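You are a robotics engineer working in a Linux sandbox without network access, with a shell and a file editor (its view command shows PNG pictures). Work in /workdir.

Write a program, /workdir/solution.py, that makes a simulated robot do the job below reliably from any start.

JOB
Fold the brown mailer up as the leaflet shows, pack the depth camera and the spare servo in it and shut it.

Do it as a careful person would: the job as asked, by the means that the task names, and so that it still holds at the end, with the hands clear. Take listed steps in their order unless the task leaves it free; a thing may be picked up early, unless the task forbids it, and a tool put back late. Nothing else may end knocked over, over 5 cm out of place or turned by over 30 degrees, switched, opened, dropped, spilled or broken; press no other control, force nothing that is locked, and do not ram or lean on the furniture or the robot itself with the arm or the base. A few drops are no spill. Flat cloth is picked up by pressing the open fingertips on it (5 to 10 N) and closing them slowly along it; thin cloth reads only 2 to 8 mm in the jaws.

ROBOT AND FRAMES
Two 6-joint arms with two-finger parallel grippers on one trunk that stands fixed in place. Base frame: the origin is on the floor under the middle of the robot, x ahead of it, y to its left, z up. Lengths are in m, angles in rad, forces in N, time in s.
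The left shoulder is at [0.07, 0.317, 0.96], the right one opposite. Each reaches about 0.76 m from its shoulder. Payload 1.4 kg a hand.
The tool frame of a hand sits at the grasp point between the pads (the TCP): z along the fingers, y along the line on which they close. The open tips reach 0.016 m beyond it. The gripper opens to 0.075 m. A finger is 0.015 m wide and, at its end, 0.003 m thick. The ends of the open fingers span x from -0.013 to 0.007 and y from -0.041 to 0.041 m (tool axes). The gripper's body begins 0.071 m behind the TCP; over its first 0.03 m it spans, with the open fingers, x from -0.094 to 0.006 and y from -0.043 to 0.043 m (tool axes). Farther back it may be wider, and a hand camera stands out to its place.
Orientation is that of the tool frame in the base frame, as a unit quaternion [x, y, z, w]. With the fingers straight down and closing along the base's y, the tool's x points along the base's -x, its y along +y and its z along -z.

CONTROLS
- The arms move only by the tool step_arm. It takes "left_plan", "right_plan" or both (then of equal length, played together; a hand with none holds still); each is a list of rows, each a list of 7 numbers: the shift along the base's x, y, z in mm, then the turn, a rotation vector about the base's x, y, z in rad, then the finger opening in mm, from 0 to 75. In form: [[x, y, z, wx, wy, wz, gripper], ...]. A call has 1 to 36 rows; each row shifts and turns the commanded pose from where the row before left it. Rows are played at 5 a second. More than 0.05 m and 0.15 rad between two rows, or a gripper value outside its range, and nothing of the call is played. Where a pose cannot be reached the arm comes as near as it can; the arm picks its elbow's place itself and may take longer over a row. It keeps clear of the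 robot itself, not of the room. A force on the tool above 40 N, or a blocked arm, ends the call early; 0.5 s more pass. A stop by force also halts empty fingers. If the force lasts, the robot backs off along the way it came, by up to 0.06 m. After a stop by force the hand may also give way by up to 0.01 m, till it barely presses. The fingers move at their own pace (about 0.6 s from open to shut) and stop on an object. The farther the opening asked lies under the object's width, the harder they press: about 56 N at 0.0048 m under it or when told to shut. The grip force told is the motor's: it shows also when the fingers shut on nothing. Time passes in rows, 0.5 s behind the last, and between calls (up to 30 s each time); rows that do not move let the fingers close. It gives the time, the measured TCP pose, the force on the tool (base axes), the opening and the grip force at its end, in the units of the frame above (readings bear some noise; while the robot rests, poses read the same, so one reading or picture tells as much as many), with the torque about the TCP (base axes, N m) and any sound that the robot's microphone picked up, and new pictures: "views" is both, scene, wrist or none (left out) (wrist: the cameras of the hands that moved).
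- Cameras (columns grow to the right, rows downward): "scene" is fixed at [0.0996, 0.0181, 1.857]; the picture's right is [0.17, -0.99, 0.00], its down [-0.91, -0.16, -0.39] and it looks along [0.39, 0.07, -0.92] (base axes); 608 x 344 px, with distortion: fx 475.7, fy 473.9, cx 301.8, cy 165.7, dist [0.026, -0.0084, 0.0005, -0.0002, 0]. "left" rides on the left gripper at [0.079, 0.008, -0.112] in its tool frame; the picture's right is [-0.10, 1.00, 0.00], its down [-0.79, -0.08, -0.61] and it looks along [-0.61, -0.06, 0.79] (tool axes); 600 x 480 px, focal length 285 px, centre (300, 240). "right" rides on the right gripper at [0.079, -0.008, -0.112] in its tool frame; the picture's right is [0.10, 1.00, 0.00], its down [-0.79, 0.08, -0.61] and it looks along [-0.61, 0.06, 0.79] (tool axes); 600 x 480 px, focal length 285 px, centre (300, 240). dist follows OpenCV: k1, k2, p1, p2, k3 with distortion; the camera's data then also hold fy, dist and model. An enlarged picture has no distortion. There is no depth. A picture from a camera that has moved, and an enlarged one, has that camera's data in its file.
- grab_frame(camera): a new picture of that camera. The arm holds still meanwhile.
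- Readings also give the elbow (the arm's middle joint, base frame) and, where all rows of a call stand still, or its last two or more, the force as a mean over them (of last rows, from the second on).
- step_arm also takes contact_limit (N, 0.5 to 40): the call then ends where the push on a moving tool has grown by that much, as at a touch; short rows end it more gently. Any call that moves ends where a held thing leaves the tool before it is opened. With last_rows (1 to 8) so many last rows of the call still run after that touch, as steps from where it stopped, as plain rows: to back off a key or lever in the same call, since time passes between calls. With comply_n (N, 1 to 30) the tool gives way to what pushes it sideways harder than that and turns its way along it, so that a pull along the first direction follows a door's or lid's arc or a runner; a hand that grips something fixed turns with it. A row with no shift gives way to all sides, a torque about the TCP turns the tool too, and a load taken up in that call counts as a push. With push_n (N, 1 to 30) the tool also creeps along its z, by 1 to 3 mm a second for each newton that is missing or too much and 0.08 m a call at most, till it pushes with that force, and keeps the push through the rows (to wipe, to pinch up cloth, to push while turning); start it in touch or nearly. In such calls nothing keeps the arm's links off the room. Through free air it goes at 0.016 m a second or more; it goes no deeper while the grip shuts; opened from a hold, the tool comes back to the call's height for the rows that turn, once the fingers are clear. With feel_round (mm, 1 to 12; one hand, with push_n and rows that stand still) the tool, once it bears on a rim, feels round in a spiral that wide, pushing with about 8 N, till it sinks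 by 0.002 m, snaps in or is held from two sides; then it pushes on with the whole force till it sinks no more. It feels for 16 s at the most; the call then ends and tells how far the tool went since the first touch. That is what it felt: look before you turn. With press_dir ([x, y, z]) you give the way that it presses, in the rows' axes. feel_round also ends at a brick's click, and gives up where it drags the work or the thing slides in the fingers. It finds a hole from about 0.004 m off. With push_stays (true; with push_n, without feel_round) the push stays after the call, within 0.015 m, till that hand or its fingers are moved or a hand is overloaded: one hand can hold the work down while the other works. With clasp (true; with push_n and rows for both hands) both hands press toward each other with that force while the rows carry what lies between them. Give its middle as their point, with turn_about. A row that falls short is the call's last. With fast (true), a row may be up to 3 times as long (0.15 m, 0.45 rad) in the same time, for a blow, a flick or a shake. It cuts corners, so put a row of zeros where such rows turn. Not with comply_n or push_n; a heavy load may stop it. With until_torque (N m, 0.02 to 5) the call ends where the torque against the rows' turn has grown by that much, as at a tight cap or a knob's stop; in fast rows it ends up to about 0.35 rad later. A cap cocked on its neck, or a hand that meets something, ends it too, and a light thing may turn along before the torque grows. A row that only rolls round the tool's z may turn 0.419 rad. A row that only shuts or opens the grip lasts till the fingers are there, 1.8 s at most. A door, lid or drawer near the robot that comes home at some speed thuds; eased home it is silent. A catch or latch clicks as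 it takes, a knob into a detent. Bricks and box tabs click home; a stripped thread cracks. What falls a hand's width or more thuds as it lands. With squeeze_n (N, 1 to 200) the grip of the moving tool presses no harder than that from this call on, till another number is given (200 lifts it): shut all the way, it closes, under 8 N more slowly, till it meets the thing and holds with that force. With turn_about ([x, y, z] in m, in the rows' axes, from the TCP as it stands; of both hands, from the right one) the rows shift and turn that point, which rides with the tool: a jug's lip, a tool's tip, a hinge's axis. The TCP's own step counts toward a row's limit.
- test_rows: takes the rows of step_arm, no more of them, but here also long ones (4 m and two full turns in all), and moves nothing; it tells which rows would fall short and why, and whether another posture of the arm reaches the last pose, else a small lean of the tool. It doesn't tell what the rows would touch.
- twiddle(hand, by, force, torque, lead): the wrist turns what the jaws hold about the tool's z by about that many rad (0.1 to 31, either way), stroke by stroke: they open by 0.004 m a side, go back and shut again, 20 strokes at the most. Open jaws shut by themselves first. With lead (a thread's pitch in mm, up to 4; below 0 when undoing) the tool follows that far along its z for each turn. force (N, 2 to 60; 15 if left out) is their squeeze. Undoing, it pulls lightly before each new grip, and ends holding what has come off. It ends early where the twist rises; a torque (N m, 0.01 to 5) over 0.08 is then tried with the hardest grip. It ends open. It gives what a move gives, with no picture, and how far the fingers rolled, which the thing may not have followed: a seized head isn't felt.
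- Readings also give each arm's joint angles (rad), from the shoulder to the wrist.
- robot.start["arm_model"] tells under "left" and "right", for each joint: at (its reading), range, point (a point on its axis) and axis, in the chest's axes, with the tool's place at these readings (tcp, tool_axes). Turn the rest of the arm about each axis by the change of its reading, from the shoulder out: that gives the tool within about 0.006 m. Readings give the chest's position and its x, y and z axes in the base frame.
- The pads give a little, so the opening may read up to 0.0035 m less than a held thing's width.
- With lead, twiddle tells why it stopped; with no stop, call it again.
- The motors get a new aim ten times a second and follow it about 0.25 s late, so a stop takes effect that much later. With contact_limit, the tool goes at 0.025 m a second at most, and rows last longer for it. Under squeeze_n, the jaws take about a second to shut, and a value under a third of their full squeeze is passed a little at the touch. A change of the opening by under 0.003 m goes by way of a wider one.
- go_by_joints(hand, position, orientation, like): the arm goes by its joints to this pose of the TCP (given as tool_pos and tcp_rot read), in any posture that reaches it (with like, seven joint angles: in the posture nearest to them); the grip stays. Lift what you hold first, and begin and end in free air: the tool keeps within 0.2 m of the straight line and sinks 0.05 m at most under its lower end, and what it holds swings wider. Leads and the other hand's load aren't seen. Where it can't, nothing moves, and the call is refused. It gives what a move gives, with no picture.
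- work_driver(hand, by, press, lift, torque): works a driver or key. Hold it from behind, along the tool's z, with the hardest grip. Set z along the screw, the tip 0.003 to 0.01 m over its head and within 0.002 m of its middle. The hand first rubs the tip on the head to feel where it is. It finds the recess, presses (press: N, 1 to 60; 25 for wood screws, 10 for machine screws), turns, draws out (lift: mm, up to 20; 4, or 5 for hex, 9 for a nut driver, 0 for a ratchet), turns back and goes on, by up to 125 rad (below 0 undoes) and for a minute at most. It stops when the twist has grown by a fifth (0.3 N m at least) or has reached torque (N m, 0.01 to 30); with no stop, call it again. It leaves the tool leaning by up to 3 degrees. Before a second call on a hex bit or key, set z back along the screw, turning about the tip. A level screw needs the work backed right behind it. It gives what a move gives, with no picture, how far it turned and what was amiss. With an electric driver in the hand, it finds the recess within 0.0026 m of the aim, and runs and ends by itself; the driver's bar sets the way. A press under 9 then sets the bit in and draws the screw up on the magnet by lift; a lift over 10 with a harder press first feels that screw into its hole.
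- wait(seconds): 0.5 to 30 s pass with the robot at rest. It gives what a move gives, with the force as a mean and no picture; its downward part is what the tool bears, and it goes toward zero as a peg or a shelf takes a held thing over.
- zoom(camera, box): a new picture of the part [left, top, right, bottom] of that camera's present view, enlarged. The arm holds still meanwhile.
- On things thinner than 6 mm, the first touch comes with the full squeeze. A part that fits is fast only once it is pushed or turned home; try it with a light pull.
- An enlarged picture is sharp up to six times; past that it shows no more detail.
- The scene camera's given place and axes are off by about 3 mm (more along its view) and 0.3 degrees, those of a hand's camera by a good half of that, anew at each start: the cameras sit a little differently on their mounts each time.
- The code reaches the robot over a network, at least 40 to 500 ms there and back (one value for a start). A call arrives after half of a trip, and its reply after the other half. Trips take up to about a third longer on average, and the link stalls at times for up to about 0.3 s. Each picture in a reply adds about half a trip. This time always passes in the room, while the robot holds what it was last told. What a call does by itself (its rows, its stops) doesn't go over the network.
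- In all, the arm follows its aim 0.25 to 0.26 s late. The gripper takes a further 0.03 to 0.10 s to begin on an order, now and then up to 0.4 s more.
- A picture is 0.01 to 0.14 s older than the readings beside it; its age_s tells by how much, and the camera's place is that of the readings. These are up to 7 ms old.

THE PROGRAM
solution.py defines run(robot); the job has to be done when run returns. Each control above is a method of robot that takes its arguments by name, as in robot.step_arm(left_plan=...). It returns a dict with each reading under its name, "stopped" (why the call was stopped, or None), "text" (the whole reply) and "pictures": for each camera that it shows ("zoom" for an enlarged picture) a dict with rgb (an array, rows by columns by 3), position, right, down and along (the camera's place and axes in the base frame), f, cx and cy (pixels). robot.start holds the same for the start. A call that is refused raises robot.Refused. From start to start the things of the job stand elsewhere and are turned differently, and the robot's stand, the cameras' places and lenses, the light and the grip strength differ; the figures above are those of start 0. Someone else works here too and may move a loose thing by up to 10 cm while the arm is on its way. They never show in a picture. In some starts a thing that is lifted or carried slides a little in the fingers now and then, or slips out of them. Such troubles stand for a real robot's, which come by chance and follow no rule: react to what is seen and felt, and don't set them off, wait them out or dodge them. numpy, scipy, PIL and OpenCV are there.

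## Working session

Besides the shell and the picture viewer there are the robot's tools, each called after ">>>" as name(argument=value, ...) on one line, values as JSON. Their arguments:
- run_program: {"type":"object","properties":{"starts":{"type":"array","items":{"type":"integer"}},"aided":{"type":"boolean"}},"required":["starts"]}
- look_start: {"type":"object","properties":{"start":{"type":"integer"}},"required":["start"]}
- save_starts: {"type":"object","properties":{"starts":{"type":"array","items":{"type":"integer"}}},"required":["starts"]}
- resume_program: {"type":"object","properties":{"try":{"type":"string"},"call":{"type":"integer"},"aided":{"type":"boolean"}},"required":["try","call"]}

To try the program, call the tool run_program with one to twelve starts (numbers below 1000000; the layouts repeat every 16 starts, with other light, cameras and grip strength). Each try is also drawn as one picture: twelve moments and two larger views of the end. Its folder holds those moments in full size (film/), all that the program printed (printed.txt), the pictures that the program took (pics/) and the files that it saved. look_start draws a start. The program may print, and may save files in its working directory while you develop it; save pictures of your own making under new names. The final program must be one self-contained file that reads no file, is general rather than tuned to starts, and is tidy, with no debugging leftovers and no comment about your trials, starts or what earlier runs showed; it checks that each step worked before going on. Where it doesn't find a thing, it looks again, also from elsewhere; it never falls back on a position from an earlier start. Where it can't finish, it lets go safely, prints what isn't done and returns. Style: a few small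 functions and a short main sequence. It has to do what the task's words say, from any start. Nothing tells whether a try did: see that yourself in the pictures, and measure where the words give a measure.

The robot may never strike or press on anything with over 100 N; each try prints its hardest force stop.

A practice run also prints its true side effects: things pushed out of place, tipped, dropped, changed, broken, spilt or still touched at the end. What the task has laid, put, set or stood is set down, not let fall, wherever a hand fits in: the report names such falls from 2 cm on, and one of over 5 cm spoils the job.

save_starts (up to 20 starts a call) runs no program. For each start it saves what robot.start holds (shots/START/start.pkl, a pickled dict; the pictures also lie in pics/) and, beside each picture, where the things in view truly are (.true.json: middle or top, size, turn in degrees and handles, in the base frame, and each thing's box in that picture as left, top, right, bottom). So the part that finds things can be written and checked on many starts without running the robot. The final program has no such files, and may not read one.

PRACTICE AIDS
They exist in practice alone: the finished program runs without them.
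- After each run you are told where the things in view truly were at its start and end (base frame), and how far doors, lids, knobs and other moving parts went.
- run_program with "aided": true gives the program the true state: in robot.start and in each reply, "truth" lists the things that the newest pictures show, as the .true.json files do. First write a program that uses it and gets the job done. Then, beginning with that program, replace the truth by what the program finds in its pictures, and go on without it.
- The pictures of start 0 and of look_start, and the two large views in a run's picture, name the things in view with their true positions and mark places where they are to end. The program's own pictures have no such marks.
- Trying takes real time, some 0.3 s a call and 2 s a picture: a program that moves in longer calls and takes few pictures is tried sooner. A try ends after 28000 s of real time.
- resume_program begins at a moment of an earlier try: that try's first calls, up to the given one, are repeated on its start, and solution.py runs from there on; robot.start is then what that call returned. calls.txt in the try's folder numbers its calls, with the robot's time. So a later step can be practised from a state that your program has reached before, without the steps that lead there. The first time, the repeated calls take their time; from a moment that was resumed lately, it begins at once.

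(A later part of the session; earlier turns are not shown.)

```bash
cd /workdir && cat src/c_model.py src/d_vision.py src/e_hands.py
```

```text
# ---------------------------------------------------------------- the mailer

TABLE = 740
CARD = 3


def die_cut():
    """The panels of the flat blank: parent, a point of the crease, the way away from it, outline.

    The origin is the middle of the floor panel; y leads to the lid and x to the right.
    Panels that come in pairs are named (name, side), with side -1 for left and 1 for right.
    """
    def both(half):
        return half + [(-x, y) for x, y in half[::-1] if x]

    panels = {
        "floor": (None, None, None, both([(83.3, -51.5), (83.3, 51.5)])),
        "front": ("floor", -51.5 * Y, -Y, both([(0, -101), (6, -103), (10.5, -111.8), (80, -111.8), (80, -51.5)])),
        "back": ("floor", 51.5 * Y, Y, both([(80, 51.5), (80, 112.5)])),
        "lid": ("back", 112.5 * Y, Y, both([(72.5, 112.5), (72.5, 212.9)])),
        "flap": ("lid", 212.9 * Y, Y,
                 both([(67.2, 212.9), (67.2, 244), (66, 251.5), (61.3, 258.7), (54, 264), (45, 266)])),
    }
    ear = [(80, 54.5), (122.5, 54.5), (126.5, 58.5), (126.5, 94), (102, 108.5), (80, 110)]
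    pairs = {
        "front ear": ("front", 80, [(x, -y) for x, y in ear[::-1]]),
        "back ear": ("back", 80, ear),
        "outer": ("floor", 83.3, [(83.3, -52.7), (144.2, -52.7), (144.2, 52.7), (83.3, 52.7)]),
        "top": ("outer", 144.2, [(144.2, -48.6), (151, -48.3), (151, 48.3), (144.2, 48.6)]),
        "inner": ("top", 151, [(151, -48.3), (209, -45.3), (209, -10), (212, -9), (212, 9), (209, 10),
                               (209, 45.3), (151, 48.3)]),
        "wing": ("lid", 71.7, [(72.5, 115), (80, 116), (87, 119), (97, 125), (107.5, 135), (116, 145.5),
                               (123.3, 157), (123.3, 186.5), (72.5, 204.5)]),
    }
    for side in (-1, 1):
        for name, (parent, crease, outline) in pairs.items():
            panels[name, side] = (parent if parent in panels else (parent, side), side * crease * X, side * X,
                                  [(side * x, y) for x, y in outline][::side])
    return panels


PANELS = die_cut()
NAMES = list(PANELS)
CORNERS = {name: np.array([(x, y, CARD / 2) for x, y in panel[3]]) for name, panel in PANELS.items()}
MAP_ORIGIN = np.array([-220, -120])


def panel_maps():
    """For each panel a map of the flat blank, two pixels to the mm, that marks where it lies."""
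    maps = np.zeros((len(PANELS), 800, 880), np.uint8)
    for image, (_, _, _, outline) in zip(maps, PANELS.values()):
        cv2.fillPoly(image, [np.round((np.array(outline) - MAP_ORIGIN) * 2).astype(np.int32)], 1)
    return maps.astype(bool)


def rim_points():
    """Points along all panels' outlines: the panel's number, the point, the way out of the panel."""
    rim = []
    for number, (_, _, _, outline) in enumerate(PANELS.values()):
        corners = np.c_[outline, np.zeros(len(outline))]
        for start, end in zip(corners, np.roll(corners, -1, 0)):
            length, along = norm(end - start), unit(end - start)
            if length > 11:
                rim += [(number, start + along * way, np.cross(along, Z))
                        for way in np.linspace(2.5, length - 2.5, int(length / 4))]
    return [np.array(column) for column in zip(*rim)]


PANEL_MAPS = panel_maps()
RIM_PANEL, RIM_POINT, RIM_OUTWARD = rim_points()


class Mailer:
    """Where the mailer lies and how far each panel is folded."""

    def __init__(self, place, folds=()):
        self.pose = place
        self.folds = {**dict.fromkeys(NAMES[1:], 0.0), **dict(folds)}

    def folded(self, folds):
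        return Mailer(self.pose, {**self.folds, **folds})

    def mirrored(self, side):
        """The mailer with the folds of the given side on its right."""
        return self.folded({(name[0], name[1] * side): fold for name, fold in self.folds.items() if type(name) is tuple})

    def place(self, tool, side=1):
        """A tool pose in the mailer's frame, meant for its right side, as it is in the room for the given side."""
        return self.pose @ np.diag([side, 1, 1, 1]) @ tool @ np.diag([1, side, 1, 1])

    def frames(self):
        """For each panel, the pose that takes points of the flat blank to where they are now."""
        frames = {"floor": self.pose}
        for name in NAMES[1:]:
            parent, crease, away, _ = PANELS[name]
            frames[name] = frames[parent] @ turn((away[1], -away[0], 0), self.folds[name], crease + Z * CARD / 2)
        return frames

    def solids(self):
        """The corners of each panel."""
        return [apply(frame, CORNERS[name]) for name, frame in self.frames().items()]

    def middle(self):
        """The point on the table around which the card is spread."""
        return apply(self.pose, 40 * cos(self.folds["back"]) * Y)

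    def first_hit(self, origin, rays):
        """The number of the panel that each ray meets first, or -1."""
        hit, nearest = np.full(len(rays), -1), np.full(len(rays), np.inf)
        for number, frame in enumerate(self.frames().values()):
            start, along = apply(inv(frame), origin), rays @ frame[:3, :3]
            for face in (0, CARD):
                distance = (face - start[2]) / (along[:, 2] + 1e-12)
                spot = (start[:2] + along[:, :2] * distance[:, None] - MAP_ORIGIN) * 2 + 0.5
                column, row = np.clip(spot, 0, (879, 799)).astype(int).T
                met = PANEL_MAPS[number, row, column] & (distance > 0) & (distance < nearest)
                hit[met], nearest[met] = number, distance[met]
        return hit


# ---------------------------------------------------------------- seeing

def block(low, high):
    """The corners of a cuboid."""
    return np.array(list(product(*zip(low, high))), float)


FINGER = np.array([(9, 34, 19), (-7, 34, 19), (9, 44, 19), (-60, 34, -35), (9, 34, -62), (9, 63, -48), (9, 63, -62)])
OPEN_HAND = [FINGER, FINGER * (1, -1, 1), block((-90, -52, -110), (8, 52, -48))]


def camera_pose(picture):
    return pose(np.array(picture["position"]) * 1000, axes(picture["along"], np.array(picture["right"])))


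def sample(image, pixels):
    pixels = pixels.astype(np.float32)
    return cv2.remap(image, pixels[..., 0], pixels[..., 1], cv2.INTER_LINEAR)


class View:
    """A picture from an open hand. warmth is about 1 on card, -1 on the table and 0 on grey."""

    def __init__(self, picture, place, tool):
        self.pose = place
        self.focal = np.array([picture["f"], picture.get("fy", picture["f"])])
        self.centre = np.array([picture["cx"], picture["cy"]]) - 0.5
        self.bend = np.array(picture.get("dist", (0, 0)))[:2]
        self.rgb = cv2.GaussianBlur(picture["rgb"].astype(np.float32), (0, 0), 0.7)
        self.clear = 1 - self.mask([apply(tool, part) for part in OPEN_HAND])
        red, green, blue = cv2.split(cv2.GaussianBlur(self.rgb, (0, 0), 0.8))
        hue = (red - blue) / (red + blue + 20)
        cold = np.median(np.r_[hue[hue < -0.09], np.full(2000, -0.17)])
        warm = np.median(np.r_[hue[hue > cold + 0.27], np.full(2000, cold + 0.35)])
        self.warmth = (2 * (hue - cold) / min(warm - cold, 0.38) - 1).astype(np.float32)
        self.card = np.clip(3 * (self.warmth - 0.45), -1, 1) * self.clear
        self.purple = np.clip(10 * (red + blue - 2 * green) / (red + blue + 20) - 1.2, -1, 1) * self.clear
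        self.foreign = np.maximum(np.clip(2.2 - 4 * abs(self.warmth), -1, 1) * self.clear, self.purple)

    def project(self, points, place=None):
        local = apply(inv(self.pose if place is None else place), points)
        flat = local[..., :2] / np.maximum(local[..., 2:], 10)
        square = np.minimum((flat ** 2).sum(-1, keepdims=True), 1)
        return flat * (1 + self.bend[0] * square + self.bend[1] * square ** 2) * self.focal + self.centre

    def rays(self, pixels):
        flat = (np.asarray(pixels, float) - self.centre) / self.focal
        square = np.minimum((flat ** 2).sum(-1, keepdims=True), 1)
        flat = flat / (1 + self.bend[0] * square + self.bend[1] * square ** 2)
        return unit(np.concatenate([flat, np.ones_like(square)], -1) @ self.pose[:3, :3].T)

    def on_table(self, pixels):
        rays, eye = self.rays(pixels), self.pose[:3, 3]
        return eye + rays * (TABLE - eye[2]) / np.minimum(rays[..., 2:], -0.01)

    def mask(self, solids, place=None):
        """The pixels that convex solids cover, each given by its corners."""
        mask = np.zeros(self.rgb.shape[:2], np.uint8)
        corners = np.round(self.project(np.concatenate(solids), place) * 8).astype(np.int32)
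        for part in np.split(corners, np.cumsum([len(solid) for solid in solids[:-1]], dtype=int)):
            cv2.fillConvexPoly(mask, cv2.convexHull(part), 1, shift=3)
        return mask

    def covered(self, layer, solids, place=None):
        mask = self.mask(solids, place)
        return cv2.mean(layer, mask)[0] * cv2.countNonZero(mask)

    def misfit(self, layer, solids):
        """The share of pixels, just inside or just outside the solids' outline, that belie it."""
        mask = self.mask(solids)
        grown, shrunk = ([change(mask, np.ones((size, size))) for size in (5, 15)] for change in (cv2.dilate, cv2.erode))
        inside, outside = layer[shrunk[0] > shrunk[1]], layer[grown[1] > grown[0]]
        return max(((band < -0.5).sum() + 3) / (np.count_nonzero(band) + 3) for band in (inside, -outside))


def climb(score, steps, levels=4):
    """The highest score, and the change that gives it, found from no change in steps that halve."""
    change = np.zeros(len(steps))
    best = score(change)
    for level in range(levels):
        before = None
        while best != before:
            before = best
            for step in np.r_[np.diag(steps), -np.diag(steps)] / 2 ** level:
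                while (value := score(change + step)) > best:
                    best, change = value, change + step
    return best, change


def slid(place, change):
    """A pose shifted over the table and turned about the vertical."""
    return moved(place, np.array([change[0], change[1], 0, 0, 0, change[2]]))


def settle(score, places, step):
    """The pose with the highest score that can be reached from any of the places."""
    tries = [(*climb(lambda change: score(slid(place, change)), (step, step, 8)), place) for place in places]
    _, change, place = max(tries, key=lambda result: result[0])
    return slid(place, change)


class Outline:
    """Those points of the mailer's rims that have no card behind them, and where a picture has them."""

    def __init__(self, view, mailer, reach):
        self.view, eye = view, view.pose[:3, 3]
        frames = np.array(list(mailer.frames().values()))
        upper = np.array([apply(inv(frame), eye)[2] > CARD / 2 for frame in frames])
        self.panel, self.point = RIM_PANEL, RIM_POINT + np.outer(upper[RIM_PANEL], Z * CARD)
        pixel = view.project(self.places(frames))
        along = unit(view.project(self.places(frames, np.cross(Z, RIM_OUTWARD))) - pixel)
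        normal = np.c_[along[:, 1], -along[:, 0]]
        normal *= np.sign(((view.project(self.places(frames, RIM_OUTWARD)) - pixel) * normal).sum(1))[:, None]
        other_face = view.project(self.places(frames, np.outer(1 - 2 * upper[RIM_PANEL], Z * CARD)))
        cut = np.clip(((other_face - pixel) * normal).sum(1), 0, 15)
        offset, kept = self.search(pixel, normal, cut, reach)
        kept &= mailer.first_hit(eye, view.rays(pixel - 3 * normal)) == self.panel
        kept &= mailer.first_hit(eye, view.rays(pixel + (cut + 5)[:, None] * normal)) < 0
        self.panel, self.point, self.normal = self.panel[kept], self.point[kept], normal[kept]
        self.pixel = (pixel + normal * offset[:, None])[kept]

    def places(self, frames, offset=0):
        frames = frames[self.panel]
        return np.einsum("nij,nj->ni", frames[:, :3, :3], self.point + offset) + frames[:, :3, 3]

    def search(self, pixel, normal, cut, reach):
        """Along each normal, the step from card to the background or to the dark cut edge before it."""
        view, steps = self.view, np.arange(-reach - 1, reach + 1.1, 0.5)
        line = pixel[:, None] + normal[:, None] * steps[:, None]
        beyond = line + (cut + 4)[:, None, None] * normal[:, None]
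        red, _, blue = np.moveaxis(sample(view.rgb, line), -1, 0)
        lit = sample(view.rgb, line - 2.5 * normal[:, None])[..., 0] > 1.25 * sample(view.rgb, beyond)[..., 0]
        fall = -np.where((cut[:, None] > 1.5) & lit, np.gradient(red, axis=1), np.gradient(1.5 * (red - blue), axis=1))
        fits = (sample(view.card, line - 2.5 * normal[:, None]) > 0) & (sample(view.card, beyond) < -0.5)
        best = (fall * fits)[:, 1:-1].argmax(1) + 1
        before, peak, after = (fall[np.arange(len(best)), best + shift] for shift in (-1, 0, 1))
        fine = np.clip((before - after) / np.minimum(2 * (before - 2 * peak + after), -1e-6), -1, 1)
        return steps[best] + fine / 2, (peak > 3) & fits[np.arange(len(best)), best]

    def misses(self, frames, place=None):
        return ((self.view.project(self.places(frames), place) - self.pixel) * self.normal).sum(1)


def agreement(mailer, views):
    solids = mailer.solids()
    return sum(view.covered(view.card, solids) for view in views)


def seek(mailer, views, shift=0, spin=0):
    """The mailer moved to where it covers most card, sought from starts up to a shift and a spin away."""
    def score(place):
        return agreement(Mailer(place, mailer.folds), views)

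    line = np.arange(-shift, shift + 1, 50)
    places = [slid(mailer.pose, change) for change in product(line, line, np.arange(-spin, spin + 1, 20))]
    return Mailer(settle(score, sorted(places, key=score)[-6:], 16), mailer.folds)


def scan(mailer, views, name):
    """The mailer with that fold changed, if the pictures clearly speak for another angle."""
    expected = mailer.folds[name]
    angles = expected + np.arange(-170, 61, 10)
    best = max(angles[(angles > -35) & (angles < 125)],
               key=lambda angle: agreement(mailer.folded({name: angle}), views) - 5 * abs(angle - expected))
    return mailer.folded({name: best})


def refit(mailer, views, loose):
    """The mailer moved on the table, and its loose panels turned, to match the edges in the pictures."""
    def changed(change):
        folds = {name: mailer.folds[name] + angle for name, angle in zip(loose, change[3:])}
        return Mailer(slid(mailer.pose, change), {**mailer.folds, **folds})

    def misses(change):
        frames = np.array(list(changed(change).frames().values()))
        return np.concatenate([change / 12] + [outline.misses(frames) for outline in outlines])

    change = np.zeros(3 + len(loose))
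    for reach in (14, 8, 5, 4):
        outlines = [Outline(view, changed(change), reach) for view in views]
        change = least_squares(misses, change, loss="cauchy", f_scale=reach / 6, ftol=1e-4).x
    return changed(change)


def interpret(mailer, views, doubtful):
    """The mailer as the pictures show it, and how badly that fits them."""
    loose = [name for name in NAMES[1:5] if name in doubtful or mailer.folds[name] or mailer.folds["back"]]
    loose += [name for name in doubtful if name not in loose]
    for shift, spin in ((0, 0), (150, 60)):
        seen = seek(mailer, views, shift, spin)
        for name in [*doubtful, *doubtful]:
            seen = seek(scan(seen, views, name), views)
        seen = refit(seen, views, loose)
        misfit = np.mean([view.misfit(view.card, seen.solids()) for view in views])
        if misfit < GOOD_FIT:
            break
    return seen, misfit


GOOD_FIT = 0.12


def locate_camera(view, blank):
    """Correct a view's pose by the blank's outline; give the covariance of the result, or None."""
    start, solids, frames = view.pose, blank.solids(), np.array(list(blank.frames().values()))
    layer = np.where(view.foreign > 0, 0, view.card)
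    change = np.r_[0, 0, 0, climb(lambda spin: view.covered(layer, solids, moved(start, np.r_[0, 0, 0, spin]))
                                  - 10 * spin @ spin, (2, 2, 2), 3)[1]]
    for reach in (30, 15, 8, 5, 4):
        view.pose = moved(start, change)
        outline = Outline(view, blank, reach)
        if len(outline.panel) < 40:
            return None
        fit = least_squares(lambda six: np.r_[outline.misses(frames, moved(start, six)), six[:3] / 30, six[3:] / 10],
                            change, loss="cauchy", f_scale=reach / 8)
        change = fit.x
    view.pose = moved(start, change)
    return inv(fit.jac.T @ fit.jac) if np.median(abs(fit.fun)) < 0.45 else None


def learn_errors(arms, surveys):
    """Fit the arms' errors, and where the blank lay in each survey, to all sightings of it.

    A sighting is an arm, its joint angles, its camera's pose relative to the blank and a weight matrix.
    Gives the blank's pose in the last survey, and how far each sighting in that survey is off.
    """
    def misses(values):
        errors, changes = values[:36].reshape(2, -1), values[36:].reshape(-1, 3)
        return np.concatenate([*errors / ERROR_SPREAD] + [
            weight @ difference(arm.true_camera(joints, errors[arms.index(arm)]), slid(place, change) @ seen)
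            for (place, sightings), change in zip(surveys, changes) for arm, joints, seen, weight in sightings])

    fit = least_squares(misses, np.r_[arms[0].error, arms[1].error, np.zeros(3 * len(surveys))],
                        x_scale="jac", loss="soft_l1", f_scale=2.5, ftol=1e-4)
    for arm, error in zip(arms, fit.x[:36].reshape(2, -1)):
        arm.error, arm.aim = error, arm.true_pose(arm.aim_joints, error)
    place, sightings = surveys[-1]
    return slid(place, fit.x[-3:]), norm(fit.fun.reshape(-1, 6)[-len(sightings):], axis=1)


def table_edge(views):
    """How far ahead of the robot the table begins."""
    pixels = np.mgrid[10:590:4, 10:300:4].T
    places = np.concatenate([view.on_table(pixels) for view in views])
    foreign = np.concatenate([sample(view.foreign, pixels) for view in views])
    known = (abs(places[..., 1]) < 400) & (foreign != 0)
    return max(range(150, 400, 5), key=lambda x: (foreign[known & (places[..., 0] < x)] - 0.4).sum())


# ---------------------------------------------------------------- placing the hands

def facing(azimuth, tilt, roll=0):
    """Fingers tilted from straight down toward an azimuth. Without roll, the hand's camera trails."""
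    ahead = np.array([cos(azimuth), sin(azimuth), 0])
    return axes(ahead * sin(tilt) - Z * cos(tilt), -ahead * cos(tilt) - Z * sin(tilt)) @ rotation(Z * roll)


def tip_at(place, attitude, finger=0):
    """The tool's pose with the middle of the tips, or a tip that far along the jaws' line, at a place."""
    return pose(place, attitude) @ pose(-TIP - finger * Y)


def touching(folds, panel, spot, attitude, gap=0):
    """The tool's pose with the shut fingertips on a panel's outer face, at a spot of the flat blank."""
    frame = Mailer(np.eye(4), folds).frames()[panel]
    corner = abs(frame[:3, 2] @ attitude) @ (5.2, 2, 0)
    return tip_at(apply(frame, (*spot, -corner - gap)), attitude)


def mirrored(tool, side):
    """A tool pose meant for the right side, as it is for the given side."""
    return np.diag([side, 1, 1, 1]) @ tool @ np.diag([1, side, 1, 1])


def raised(tool, height):
    return pose(Z * height) @ tool


def drawn_back(tool, distance):
    return tool @ pose(-Z * distance)
```

```bash
cd /workdir && cat src/f_steps.py src/h_close.py src/y_dev.py
```

```text
# ---------------------------------------------------------------- folding

SIDES = (1, -1)


def overfold(rest):
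    """How far a crease has to be held folded to stay at the given angle."""
    return 14 + rest / 0.65


def on_panel(box, panel, angle, spot, attitude, gap=0, side=1):
    """The tool's pose on a panel folded to an angle. Paired panels are described for the right side."""
    right = (panel[0], 1) if isinstance(panel, tuple) else panel
    return box.place(touching({**box.mirrored(side).folds, right: angle}, right, spot, attitude, gap), side)


def ready(box, side):
    """Where a hand waits beside the mailer, with its camera on it."""
    return tip_at((min(box.pose[0, 3], 400) - 40, box.pose[1, 3] - side * 225, TABLE + 170), facing(side * 70, 12))


def hold_down(rig, arm, tool, force=15):
    rig.move({arm: [(drawn_back(tool, 95), 0), drawn_back(tool, 30), raised(tool, 5)]}, rest=1)
    rig.move({arm: [tool, arm.pushing(tool, -force * Z)]}, speed=5, rest=1)


def take(rig, arm, tool, opening=30, approach=50):
    rig.move({arm: [(drawn_back(tool, approach), opening), drawn_back(tool, 15), tool]}, rest=1)
    rig.move({arm: [(tool, 0)]}, rest=3)


def let_go(rig, arm, tool, opening=30, retreat=50):
    rig.move({arm: [tool, (tool, opening)]}, speed=5, rest=2)
    rig.move({arm: [drawn_back(tool, retreat)]}, speed=20)


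def insist(rig, arm, tool, seconds=5):
    """Make up for what the soft joints have given, and stay till the crease has set."""
    for rest in (1, 1, 5 * seconds - 10):
        lag = difference(tool, arm.pose)
        rig.move({arm: [moved(arm.aim, lag * min(1, 6 / norm(lag[:3])))]}, speed=4, rest=rest)


def station(side):
    """Where the mailer stands while that side of it is worked on."""
    return pose((420 if side else 385, 0, TABLE)) @ turn(Z, -90 - 26 * side)


def carry(rig, arm, box, tool, goal):
    """Slide the gripped mailer to the goal."""
    way, grasp = difference(goal, box.pose), inv(box.pose) @ tool
    rig.move({arm: [raised(moved(box.pose, way * part) @ grasp, 5) for part in np.linspace(0, 1, 16)]}, speed=12)
    rig.move({arm: [goal @ grasp]}, speed=5)
    return Mailer(goal, box.folds)


def lid_grasp(box, side):
    """The pose of the hand of that side where it grips the standing lid."""
    lid = Mailer(np.eye(4), box.folds).frames()["lid"]
    lean = rotation(X * max(0, 82 - box.folds["back"] - box.folds["lid"]))
    return box.pose @ mirrored(lid @ tip_at((56, 186, 1.5), lean @ axes((-sin(48), -cos(48), 0), X)), side)


def turn_by_lid(rig, box, side, goal):
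    arm, grasp = rig.arm(side), lid_grasp(box, side)
    rig.move({arm: [raised(ready(box, side), 60)]})
    take(rig, arm, grasp, 50, 70)
    box = carry(rig, arm, box, grasp, goal)
    let_go(rig, arm, lid_grasp(box, side), 50, 70)
    return box


def fold_back(rig, box, near, angle):
    holder, pusher = rig.arm(-near), rig.arm(near)
    hold, *way_out = [box.place(tip_at((0, y, z), facing(90, 47, -90)), near)
                      for y, z in ((-14, 4), (-24, 9), (-125, 40), (-185, 45))]
    above, before, under = [box.place(tip_at((0, y, z), facing(270, 57, 90)), near)
                            for y, z in ((285, 50), (278, 3.5), (252, 3.5))]

    def by_flap(fold, bend, gap=0):
        folds = {"back": fold, "lid": bend, "flap": box.folds["flap"] + bend / 2}
        return box.place(touching(folds, "flap", (0, 253), facing(270, 57, 90), gap), near)

    def at(fold, gap=-2):
        tilt, way = np.interp(fold, (45, 90, 130), (78, 55, 35)), np.interp(fold, (45, 90), (122, 110))
        return on_panel(box, "back", fold, (0, way), facing(270, tilt, 90), gap, near)

    rig.move({pusher: [(above, 0), before]})
    hold_down(rig, holder, hold, 15)
    rig.move({pusher: [under]}, speed=5)
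    rig.move({pusher: [by_flap(fold, min(fold * 0.8, 10)) for fold in range(5, 96, 5)]}, speed=15, rest=20)
    rig.move({pusher: [by_flap(fold, 0, max(0, 15 - fold / 4)) for fold in range(100, 30, -10)]}, speed=25)
    rig.move({pusher: [drawn_back(at(43, 8), 60), at(43, 8)]})
    rig.move({pusher: [at(fold) for fold in np.linspace(50, 132, 9)]}, speed=12, rest=10)
    rig.move({holder: [hold, *way_out]}, speed=20)
    rig.move({pusher: [pusher.pushing(at(angle), -6 * Z)]}, speed=4)
    insist(rig, pusher, at(angle))
    rig.move({pusher: [at(fold, 0) for fold in np.arange(angle - 5, 75, -10)] + [at(72, 8), drawn_back(at(72, 8), 70)]}, speed=20)


def fold_front(rig, box, near, angle):
    holder, pusher = rig.arm(near), rig.arm(-near)
    *way_in, hold = [box.place(tip_at(place, rotation(6 * X) @ facing(180, 13, 3)), near)
                     for place in ((130, 130, 190), (150, 50, 190), (110, -25, 140), (35, 20, 4))]
    above, before, under = [box.place(tip_at((-22, y, z), facing(90, 57, -90)), near)
                            for y, z in ((-135, 50), (-122, 3.5), (-101, 3.5))]

    def at(fold, gap=-2):
        return on_panel(box, "front", fold, (-22, -102), facing(90, 57, -90), gap, near)

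    rig.move({pusher: [(above, 0), before], holder: [(tool, 0) for tool in way_in]})
    hold_down(rig, holder, hold, 20)
    rig.move({pusher: [under]}, speed=5)
    for folds in np.array_split(np.linspace(20, angle, 13), 3):
        rig.move({pusher: [at(fold) for fold in folds]}, speed=12)
    insist(rig, pusher, at(angle))
    rig.move({pusher: [at(fold, 0) for fold in np.arange(angle - 5, 75, -10)] + [at(72, 8), drawn_back(at(72, 8), 90)]}, speed=20)
    rig.move({holder: [hold, drawn_back(hold, 10), drawn_back(hold, 95), *way_in[::-1]]})


def front_grasp(box, side):
    """The pose of the hand of that side where it grips the standing front wall."""
    wall = Mailer(np.eye(4), box.folds).frames()["front"]
    return box.pose @ mirrored(wall @ tip_at((46, -90, 1.5), axes((-sin(33), cos(33), 0), X)), side)


EAR_ATTITUDES = {"front ear": {0: (121, 31, -69), 160: (204, 45, -20)},
                 "back ear": {0: (200, 58, 52), 55: (137, 58, 60), 110: (118, 59, 47), 170: (127, 48, -15)}}


def keyed(value, attitudes):
    """The attitude at a value, from a table of attitudes."""
    return facing(*(np.interp(value, list(attitudes), column) for column in zip(*attitudes.values())))


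def fold_ear(rig, box, ear, side, angle):
    arm, start = rig.arm(side), box.folds[ear, side]

    def at(fold, gap=0):
        return on_panel(box, (ear, side), fold, (115, -91) if ear == "front ear" else (116, 76),
                        keyed(fold, EAR_ATTITUDES[ear]), gap, side)

    rig.move({arm: [(drawn_back(at(start, 18), 60), 0)]}, rest=1)
    rig.move({arm: [at(start, 16)]}, speed=20, rest=1)
    for folds in np.array_split(np.linspace(start, angle, 15), 3):
        rig.move({arm: [at(fold) for fold in folds]}, speed=8, spin=2)
    insist(rig, arm, at(angle))
    rig.move({arm: [at(fold) for fold in np.arange(angle - 10, 90, -15)] + [at(85, 10), raised(at(85, 25), 70)]}, speed=20, spin=4)


def fold_ears(rig, box, side, goal):
    holder = rig.arm(-side)
    take(rig, holder, front_grasp(box, -side))
    box = box.folded({"front": 84})
    grasp = front_grasp(box, -side)
    rig.move({holder: [grasp, holder.pushing(grasp, -8 * Z)]}, speed=4, spin=2)
    fold_ear(rig, box.folded({"back": 85}), "back ear", side, 172)
    fold_ear(rig, box, "front ear", side, 163)
    box = box.folded({"front": 89})
    rig.move({holder: [holder.pushing(front_grasp(box, -side), -8 * Z)]}, speed=4, spin=2)
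    box = carry(rig, holder, box, front_grasp(box, -side), goal)
    let_go(rig, holder, front_grasp(box, -side))
    return box


def on_side(box, side, folds, spot, tilt, opening=None):
    """Pose and opening with the inner finger on the inner wall; unless told, the other backs the outer wall."""
    frames = Mailer(np.eye(4), zip((("outer", 1), ("top", 1), ("inner", 1)), folds)).frames()
    place = apply(frames["inner", 1], (spot, -5, -1))
    if opening is None:
        opening = (85.5 - place[0]) / cos(tilt)
    return box.place(tip_at(place, rotation(Y * tilt) @ facing(90, min(36, folds[0] * 0.7)), opening / 2), side), opening


def raise_side(rig, box, side):
    holder, arm, grasp = rig.arm(-side), rig.arm(side), lid_grasp(box, -side)

    def at(fold, spot=195):
        return on_side(box, side, (fold, min(9, fold), min(8, fold)), spot, 57, 0)[0]

    rig.move({arm: [(raised(at(0, 232), 60), 0), raised(at(0, 232), 17)]})
    take(rig, holder, grasp, 50, 70)
    rig.move({holder: [raised(turn(box.pose[:3, 1], -7 * side, box.pose[:3, 3]) @ grasp, 22)],
              arm: [raised(at(0, 232), 7)]}, speed=10, spin=3, rest=1)
    rig.move({arm: [raised(at(0), 7)]}, speed=15)
    rig.move({arm: [at(12)], holder: [raised(grasp, -1)]}, speed=6, spin=2)
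    rig.move({arm: [at(fold) for fold in range(20, 91, 10)]}, speed=12, spin=2, rest=20)
    rig.move({arm: [at(fold) for fold in range(80, 29, -10)] + [at(30, 235), raised(at(30, 235), 50)]}, speed=20, spin=4)
    let_go(rig, holder, grasp, 50, 70)


def seat_tab(rig, arm, tool):
    """Squeeze the rolled wall shut and stroke it down with a light grip till its tab clicks."""
    rig.heard = ""
    for squeeze in (14, 18, 22):
        rig.move({arm: [(arm.aim, 20), tool]}, speed=3, rest=3, squeeze_n=200)
        rig.move({arm: [(tool, 0)]}, rest=20)
        rig.move({arm: [tool]}, rest=4, squeeze_n=squeeze)
        rig.move({arm: [arm.pushing(tool, -(squeeze + 4) * Z)]}, speed=2, rest=10)
        if "click" in rig.heard:
            break
    rig.move({arm: [(arm.pose, 0), (arm.pose, 30)]}, speed=4, rest=4)
    rig.move({arm: [drawn_back(tool, 70)]}, speed=20, squeeze_n=200)


def roll_side(rig, box, side):
    holder, arm = rig.arm(-side), rig.arm(side)
    slack, upright, eased = [raised(lid_grasp(box.folded({"back": fold, "lid": 0}), -side), -1)
                             for fold in (87 if box.folds["inner", -side] > 80 else 82, 92, 90)]

    def at(*key):
        return on_side(box, side, *key)

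    rig.move({arm: [at((40, 0, 0), 270, 57, 0), at((25, 0, 0), 245, 57, 0), at((25, 0, 0), 205, 57, 0)]})
    take(rig, holder, lid_grasp(box, -side), 50, 70)
    rig.move({holder: [slack]}, speed=6, spin=2)
    rig.move({arm: [at((fold, 8, 7), 195, 57, 0) for fold in range(40, 91, 10)]}, speed=12, spin=2)
    rig.move({arm: [at((90, 28, 12), 185, 45, 0), at((90, 43, 12), 180, 35, 55), at((90, 63, 12), 178, 35, 55)]}, speed=8, spin=2)
    rig.move({holder: [upright]}, speed=6, spin=2)
    rig.move({arm: [at((90, 88, 12), 178, 33, 48), at((90, 105, 15), 178, 25)]}, speed=5, spin=2, rest=20)
    rig.move({arm: [at((90, 98, 40), 190, 10), at((90, 95, 55), 194, 0)], holder: [upright, eased]}, speed=6, spin=3)
    rig.move({arm: [at((90, 90, 70), 198, 0)]}, speed=3, rest=3)
    seat_tab(rig, arm, at((90, 90, 90), 193, 0)[0])
    let_go(rig, holder, eased, 50, 70)


# ---------------------------------------------------------------- shutting

WING_ATTITUDES = {0: (213, 52, 35), 80: (160, 52, 40), 156: (125, 60, 25)}
FLAP_ATTITUDES = {60: (80, 30, 0), 185: (88, 58, -25)}


def top_grasp(box, side, panel="lid"):
    """The pose of the hand of that side where it grips the flap, or the lid across the flap."""
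    spot, slant = ((24, 195, 1.5), 50) if panel == "lid" else ((10, 232, 1.5), 49)
    frame = Mailer(np.eye(4), box.folds).frames()[panel]
    return box.pose @ mirrored(frame @ tip_at(spot, axes((-sin(slant), -cos(slant), 0), X)), side)


def fold_wing(rig, box, side, angle):
    holder, arm = rig.arm(-side), rig.arm(side)
    take(rig, holder, top_grasp(box, -side), 50, 80)
    box = carry(rig, holder, box, top_grasp(box, -side), pose((380, 15 * side, TABLE)) @ turn(Z, -90 - 22 * side))

    def at(fold, gap=0):
        return on_panel(box, ("wing", side), fold, (114, 172), keyed(fold, WING_ATTITUDES), gap, side)

    start = box.folds["wing", side]
    rig.move({arm: [(drawn_back(at(start, 18), 60), 0)]}, rest=1)
    rig.move({arm: [at(start, 16)]}, speed=20, rest=1)
    for folds in np.array_split(np.linspace(start, angle, 15), 3):
        rig.move({arm: [at(fold) for fold in folds]}, speed=8, spin=2)
    insist(rig, arm, at(angle))
    rig.move({arm: [at(fold) for fold in np.arange(angle - 10, 80, -15)] + [at(75, 10), drawn_back(at(75, 25), 60)]}, speed=20, spin=4)
    let_go(rig, holder, top_grasp(box, -side), 50, 80)
    return box


def fold_flap(rig, box, angle):
    holder, arm, start = rig.right, rig.left, box.folds["flap"]

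    def at(fold, lean=0):
        return top_grasp(box.folded({"flap": fold, "lid": box.folds["lid"] - lean}), -1, "flap")

    grasp = front_grasp(box, 1)
    take(rig, holder, grasp)
    rig.move({holder: [holder.pushing(grasp, -8 * Z)]}, speed=4)
    take(rig, arm, at(start), 45, 60)
    rig.move({arm: [at(start + (angle - start) * part, 30 * part) for part in np.linspace(0, 1, 12)]}, speed=8, spin=3, rest=25)
    rig.move({arm: [at(angle - (angle - 60) * part, 30 - 35 * part) for part in np.linspace(0, 1, 6)]}, speed=8, spin=3)
    let_go(rig, arm, at(60, -5), 25, 60)
    box = carry(rig, holder, box, grasp, pose((390, 10, TABLE)) @ turn(Z, -145))
    let_go(rig, holder, front_grasp(box, 1))
    return box


def on_lid(box, fold, gap=0):
    """The open hand with one fingertip on the lid and, once that is half shut, the other behind the back wall."""
    def tip(angle):
        return apply(Mailer(np.eye(4), {"back": 91, "lid": angle}).frames()["lid"], (0, 173, -4 - gap))

    line = unit(tip(max(fold, 40)) - (0, 55, 54))
    fingers = cos(35) * np.cross(X, line) - sin(35) * X
    attitude = axes(fingers, X)
    return box.pose @ tip_at(tip(fold), attitude, 36.5 * np.sign(attitude[:, 1] @ line))


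def on_flap(box, lid, fold, gap=0):
    return on_panel(box.folded({"back": 91, "lid": lid}), "flap", fold, (0, np.interp(lid, (30, 72), (252, 243))),
                    keyed(lid + fold, FLAP_ATTITUDES), gap)


def shut_lid(rig, box):
    presser, guide, flap = rig.right, rig.left, box.folds["flap"]
    lid = box.folds["lid"] + 1.7 * (box.folds["back"] - 91)
    rig.move({presser: [(drawn_back(on_lid(box, lid, 16), 45), 70), on_lid(box, lid, 14)],
              guide: [(drawn_back(on_flap(box, lid, flap, 18), 50), 0), on_flap(box, lid, flap, 14)]}, rest=1)
    for start, end in pairwise([(lid, flap), (max(lid, 20), 100), (max(lid, 40), 117), (52, 119), (62, 119), (72, 113)]):
        lag = pose(np.clip(guide.aim[:3, 3] - guide.pose[:3, 3], -8, 8))
        way = np.linspace(start, end, 6)
        rig.move({guide: [lag @ on_flap(box, *folds) for folds in way], presser: [on_lid(box, folds[0]) for folds in way]},
                 speed=5, spin=2, rest=1)
    rig.move({presser: [on_lid(box, 78)]}, speed=4, spin=2, rest=1)
    rig.move({guide: [drawn_back(on_flap(box, 72, 113), 20), raised(drawn_back(on_flap(box, 72, 113), 35), 50)]}, speed=8)
    rig.move({presser: [on_lid(box, fold) for fold in (82, 86, 91)]}, speed=4, spin=2)
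    rig.move({presser: [on_lid(box, 91, -6)]}, speed=4, rest=35)
    rig.move({presser: [on_lid(box, 90), drawn_back(on_lid(box, 90), 80)]}, speed=8)


# ================= DEV ONLY
import pickle,copy,traceback
np.set_printoptions(precision=1,suppress=True,linewidth=200)
def log(*a):
    with open('log.txt','a') as f: print(*a,file=f)
SHORT={'left lid wing':'Lw','right lid wing':'Rw','lid':'lid','tuck flap':'flap','back wall':'B','front wall':'F','left back ear':'LB','right back ear':'RB','left front ear':'LF','right front ear':'RF','left outer wall':'Lo','right outer wall':'Ro','left wall top':'Lt','right wall top':'Rt','left inner wall':'Li','right inner wall':'Ri'}
LONG={'lid':'lid','flap':'flap','B':'back','F':'front',**{a+k:(n,s) for a,s in(('L',-1),('R',1)) for k,n in dict(w='wing',B='back ear',F='front ear',o='outer',t='top',i='inner').items()}}
def tbox(r):
    t=[x for x in r['truth'] if x['name']=='brown mailer'][0]
    return pose([t['centre'][0]*1000,t['centre'][1]*1000,740])@turn(Z,t['yaw'])
def tang(r):
    T={SHORT[x['name'][13:]]:x for x in r.get('truth',[]) if 'now' in x and x['name'][13:] in SHORT};A={k:round(x['now'],1) for k,x in T.items()}
    if any(x['name']=='brown mailer' for x in r.get('truth',[])):
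        B=tbox(r)
        for w,ks,sg in(('B',('LB','RB'),1),('F',('LF','RF'),-1)):
            for k in ks:
                if w not in A and k in T:a=np.array(T[k]['axis'])@B[:3,:3];a*=np.sign(a[2]+.01*sg*a[1]);A[w]=round(np.degrees(np.arctan2(a[2],sg*a[1])),1)
        if 'B' not in A and 'lid' in T:p=apply(inv(B),np.array(T['lid']['pivot'])*1000);A['B']=round(np.degrees(np.arctan2(p[2]-1.5,p[1]-51.5)),1)
    return A
class Proxy:
    def __init__(s,robot,n=0): s.robot=robot;s.start=s.last=robot.start;s.n=n;s.Refused=robot.Refused;s.rec=[];s.mech=[];s.time=robot.start.get('time',0)
    def __getattr__(s,k):
        def f(**kw):
            s.n+=1;r=getattr(s.robot,k)(**kw);s.last=r;s.time=r.get('time',s.time)
            ex=[l for l in r['text'].split('\n') if l and not any(k in l for k in('tool_pos','tcp_rot','force:','moment','opening','joint angles','elbow','chest','time:','joints allow','stops so far'))]
            if ex and k not in('zoom','grab_frame'):log(s.n,'!!',' '.join(ex)[:230])
            return r
        return f
class G: pass
def tmailer(): return Mailer(tbox(G.p.last),{LONG[k]:v for k,v in tang(G.p.last).items()})
def st(tag,B,*arms,at=(1,0,16)):
    r=G.p.last;t=[x for x in r.get('truth',[]) if x['name']=='brown mailer']
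    o=[G.p.n,tag]
    for a in arms:o+=[a.name[0],apply(inv(B)@a.pose,at),'F',(a.force@B[:3,:3]).round().astype(int),'g%.1f'%a.opening]
    if t:
        d=difference(tbox(r),B);o+=['| d(%.0f %.0f %.0f) z%d t%d'%(*(d[:3]@B[:3,:3])[:2],d[5],t[0]['centre'][2]*1000-741,t[0]['tilt'])]
    log(*o,' '.join(f'{k}={v}' for k,v in sorted(tang(r).items()) if abs(v)>.9))
def snap(B,at=(0,0,30),r=170):
    c=G.scene;u=c.project(apply(B,at));d=r*c.focal[0]/norm(apply(B,at)-c.pose[:3,3])
    box=np.r_[u-[d,d*.57],u+[d,d*.57]].round().astype(int).clip(0,[608,344,608,344])
    G.p.zoom(camera='scene',box=box.tolist());log(G.p.n,'snap')
_look=Rig.look
def look(self,arm):
    pic=self.robot.grab_frame(camera=arm.name)["pictures"][arm.name];P=arm.true_camera(arm.joints,arm.error)
    G.p.rec.append(dict(n=G.p.n,pic=pic,pose=P,arm=arm.name,joints=arm.joints,tool=arm.pose,opening=arm.opening,truth=G.p.last.get('truth',[])))
    return View(pic,P)
Rig.look=look
_play=Rig.play
def play(self,rows,options):
    ok=_play(self,rows,options)
    for a in rows:G.p.mech.append(dict(n=G.p.n,arm=a.name,q=a.joints,qc=a.aim_joints,F=np.array(self.reply[a.name+'_wrist_force']),M=np.array(self.reply[a.name+'_moment']),ok=ok))
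    return ok
Rig.play=play
def checkpoint(name,rig,**state):
    rig.move({rig.left:[rig.left.aim]})
    pickle.dump(dict(n=G.p.n,arms=[a.__dict__ for a in rig.arms],scene=G.scenepic,state={k:('M',v.pose,v.folds) if isinstance(v,Mailer) else v for k,v in state.items()}),open('ck_%s.pkl'%name,'wb'));log(G.p.n,'== CK',name,'t=%.0f'%G.p.time)
def run(robot):
    ck=pickle.loads(bytes.fromhex(RESUME)) if RESUME else None
    G.p=Proxy(robot,ck['n'] if ck else 0)
    G.scenepic=ck['scene'] if ck else {**robot.start['pictures']['scene'],'rgb':np.zeros((4,4,3),np.uint8)}
    G.scene=View(G.scenepic)
    if ck:
        rig=Rig.__new__(Rig);rig.robot=G.p;rig.left,rig.right=rig.arms=Arm.__new__(Arm),Arm.__new__(Arm)
        for a,d in zip(rig.arms,ck['arms']):a.__dict__=d
    else: rig=Rig(G.p)
    try: experiment(rig,STAGE,**({k:Mailer(*v[1:]) if isinstance(v,tuple) else v for k,v in ck['state'].items()} if ck else {}))
    except Exception: log(traceback.format_exc()[-450:]);print('EXC')
    finally: pickle.dump(G.p.mech,open('mech.pkl','wb'));pickle.dump(G.p.rec,open('rec.pkl','wb'));log('end t=%.0f'%G.p.time)
def hand(B,p,z,x,at=(1,0,16)): return B@pose(p,axes(z,np.array(x,float)))@pose(-np.array(at,float))
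def see(rig,M,loose=(),arms=None):
    V=[rig.look(a) for a in arms or rig.arms];M=refit(seek(M,V,60,48),V,loose)
    t=tmailer();log('   see',M.pose[:2,3],'%.1f'%heading(M.pose[:,0]),'true',t.pose[:2,3],'%.0f'%heading(t.pose[:,0]),*['%s %.1f/%.1f'%(n,M.folds[n],t.folds[n]) for n in loose]);return M
G.seen={};G.B=None;G.auto=True
_move=Rig.move
def move(self,paths,*a,**k):
    import sys
    ok=_move(self,paths,*a,**k);r=G.p.last;f=sys._getframe(1)
    if G.auto and f.f_code.co_name!='checkpoint':
        t=[x for x in r.get('truth',[]) if x['name']=='brown mailer'];o=[G.p.n,f.f_code.co_name[:8]+'']
        if t:
            B=tbox(r);d=difference(B,G.B) if G.B is not None else np.zeros(6);G.B=B
        if G.B is not None:
            for a in paths:
                F=a.force@G.B[:3,:3];o+=[a.name[0]+'(%.0f %.0f %.0f)'%tuple(apply(inv(G.B)@a.pose,TIP))+('F(%.0f %.0f %.0f)'%tuple(F) if norm(F)>7 else '')+('g%.1f'%a.opening if .3<a.opening<74 else '')]
        if t:
            if abs(d).max()>1.5:o+=['d(%.0f %.0f %.0f)'%(*(d[:3]@B[:3,:3])[:2],d[5])]
            if t[0]['tilt']:o+=['tilt%d'%t[0]['tilt']]
        for n,v in sorted(tang(r).items()):
            if abs(v-G.seen.get(n,0))>1.2:o+=['%s=%.0f'%(n,v)];G.seen[n]=v
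        log(*o)
    return ok
Rig.move=move
def truebox(M):
    t=tmailer();return Mailer(t.pose,{**M.folds,**{LONG[k]:v for k,v in tang(G.p.last).items()}})
def observe(rig,M,tag=''):
    rig.move({rig.arm(s):[(ready(M,s),75)] for s in SIDES},rest=3)
    for a in rig.arms:rig.look(a);M=truebox(M)
    snap(M.pose,(0,0,50),240);M=truebox(M)
    G.p.rec.append(dict(n=G.p.n,pic=G.p.last['pictures']['zoom'],arm='scene',pose=None))
    for r in G.p.rec[-3:]:r['M']=(M.pose,M.folds)
    log('   at',M.pose[:2,3],'%.0f'%heading(M.pose[:,0]),*['%s=%.0f'%(k,M.folds[n]) for k,n in LONG.items() if abs(M.folds[n])>1]);return M
def chain(rig,stage,M,steps):
    names=list(steps)
    for n in names[names.index(stage)+1:]:
        M=observe(rig,steps[n](M) or M);checkpoint(n,rig,M=M)
```

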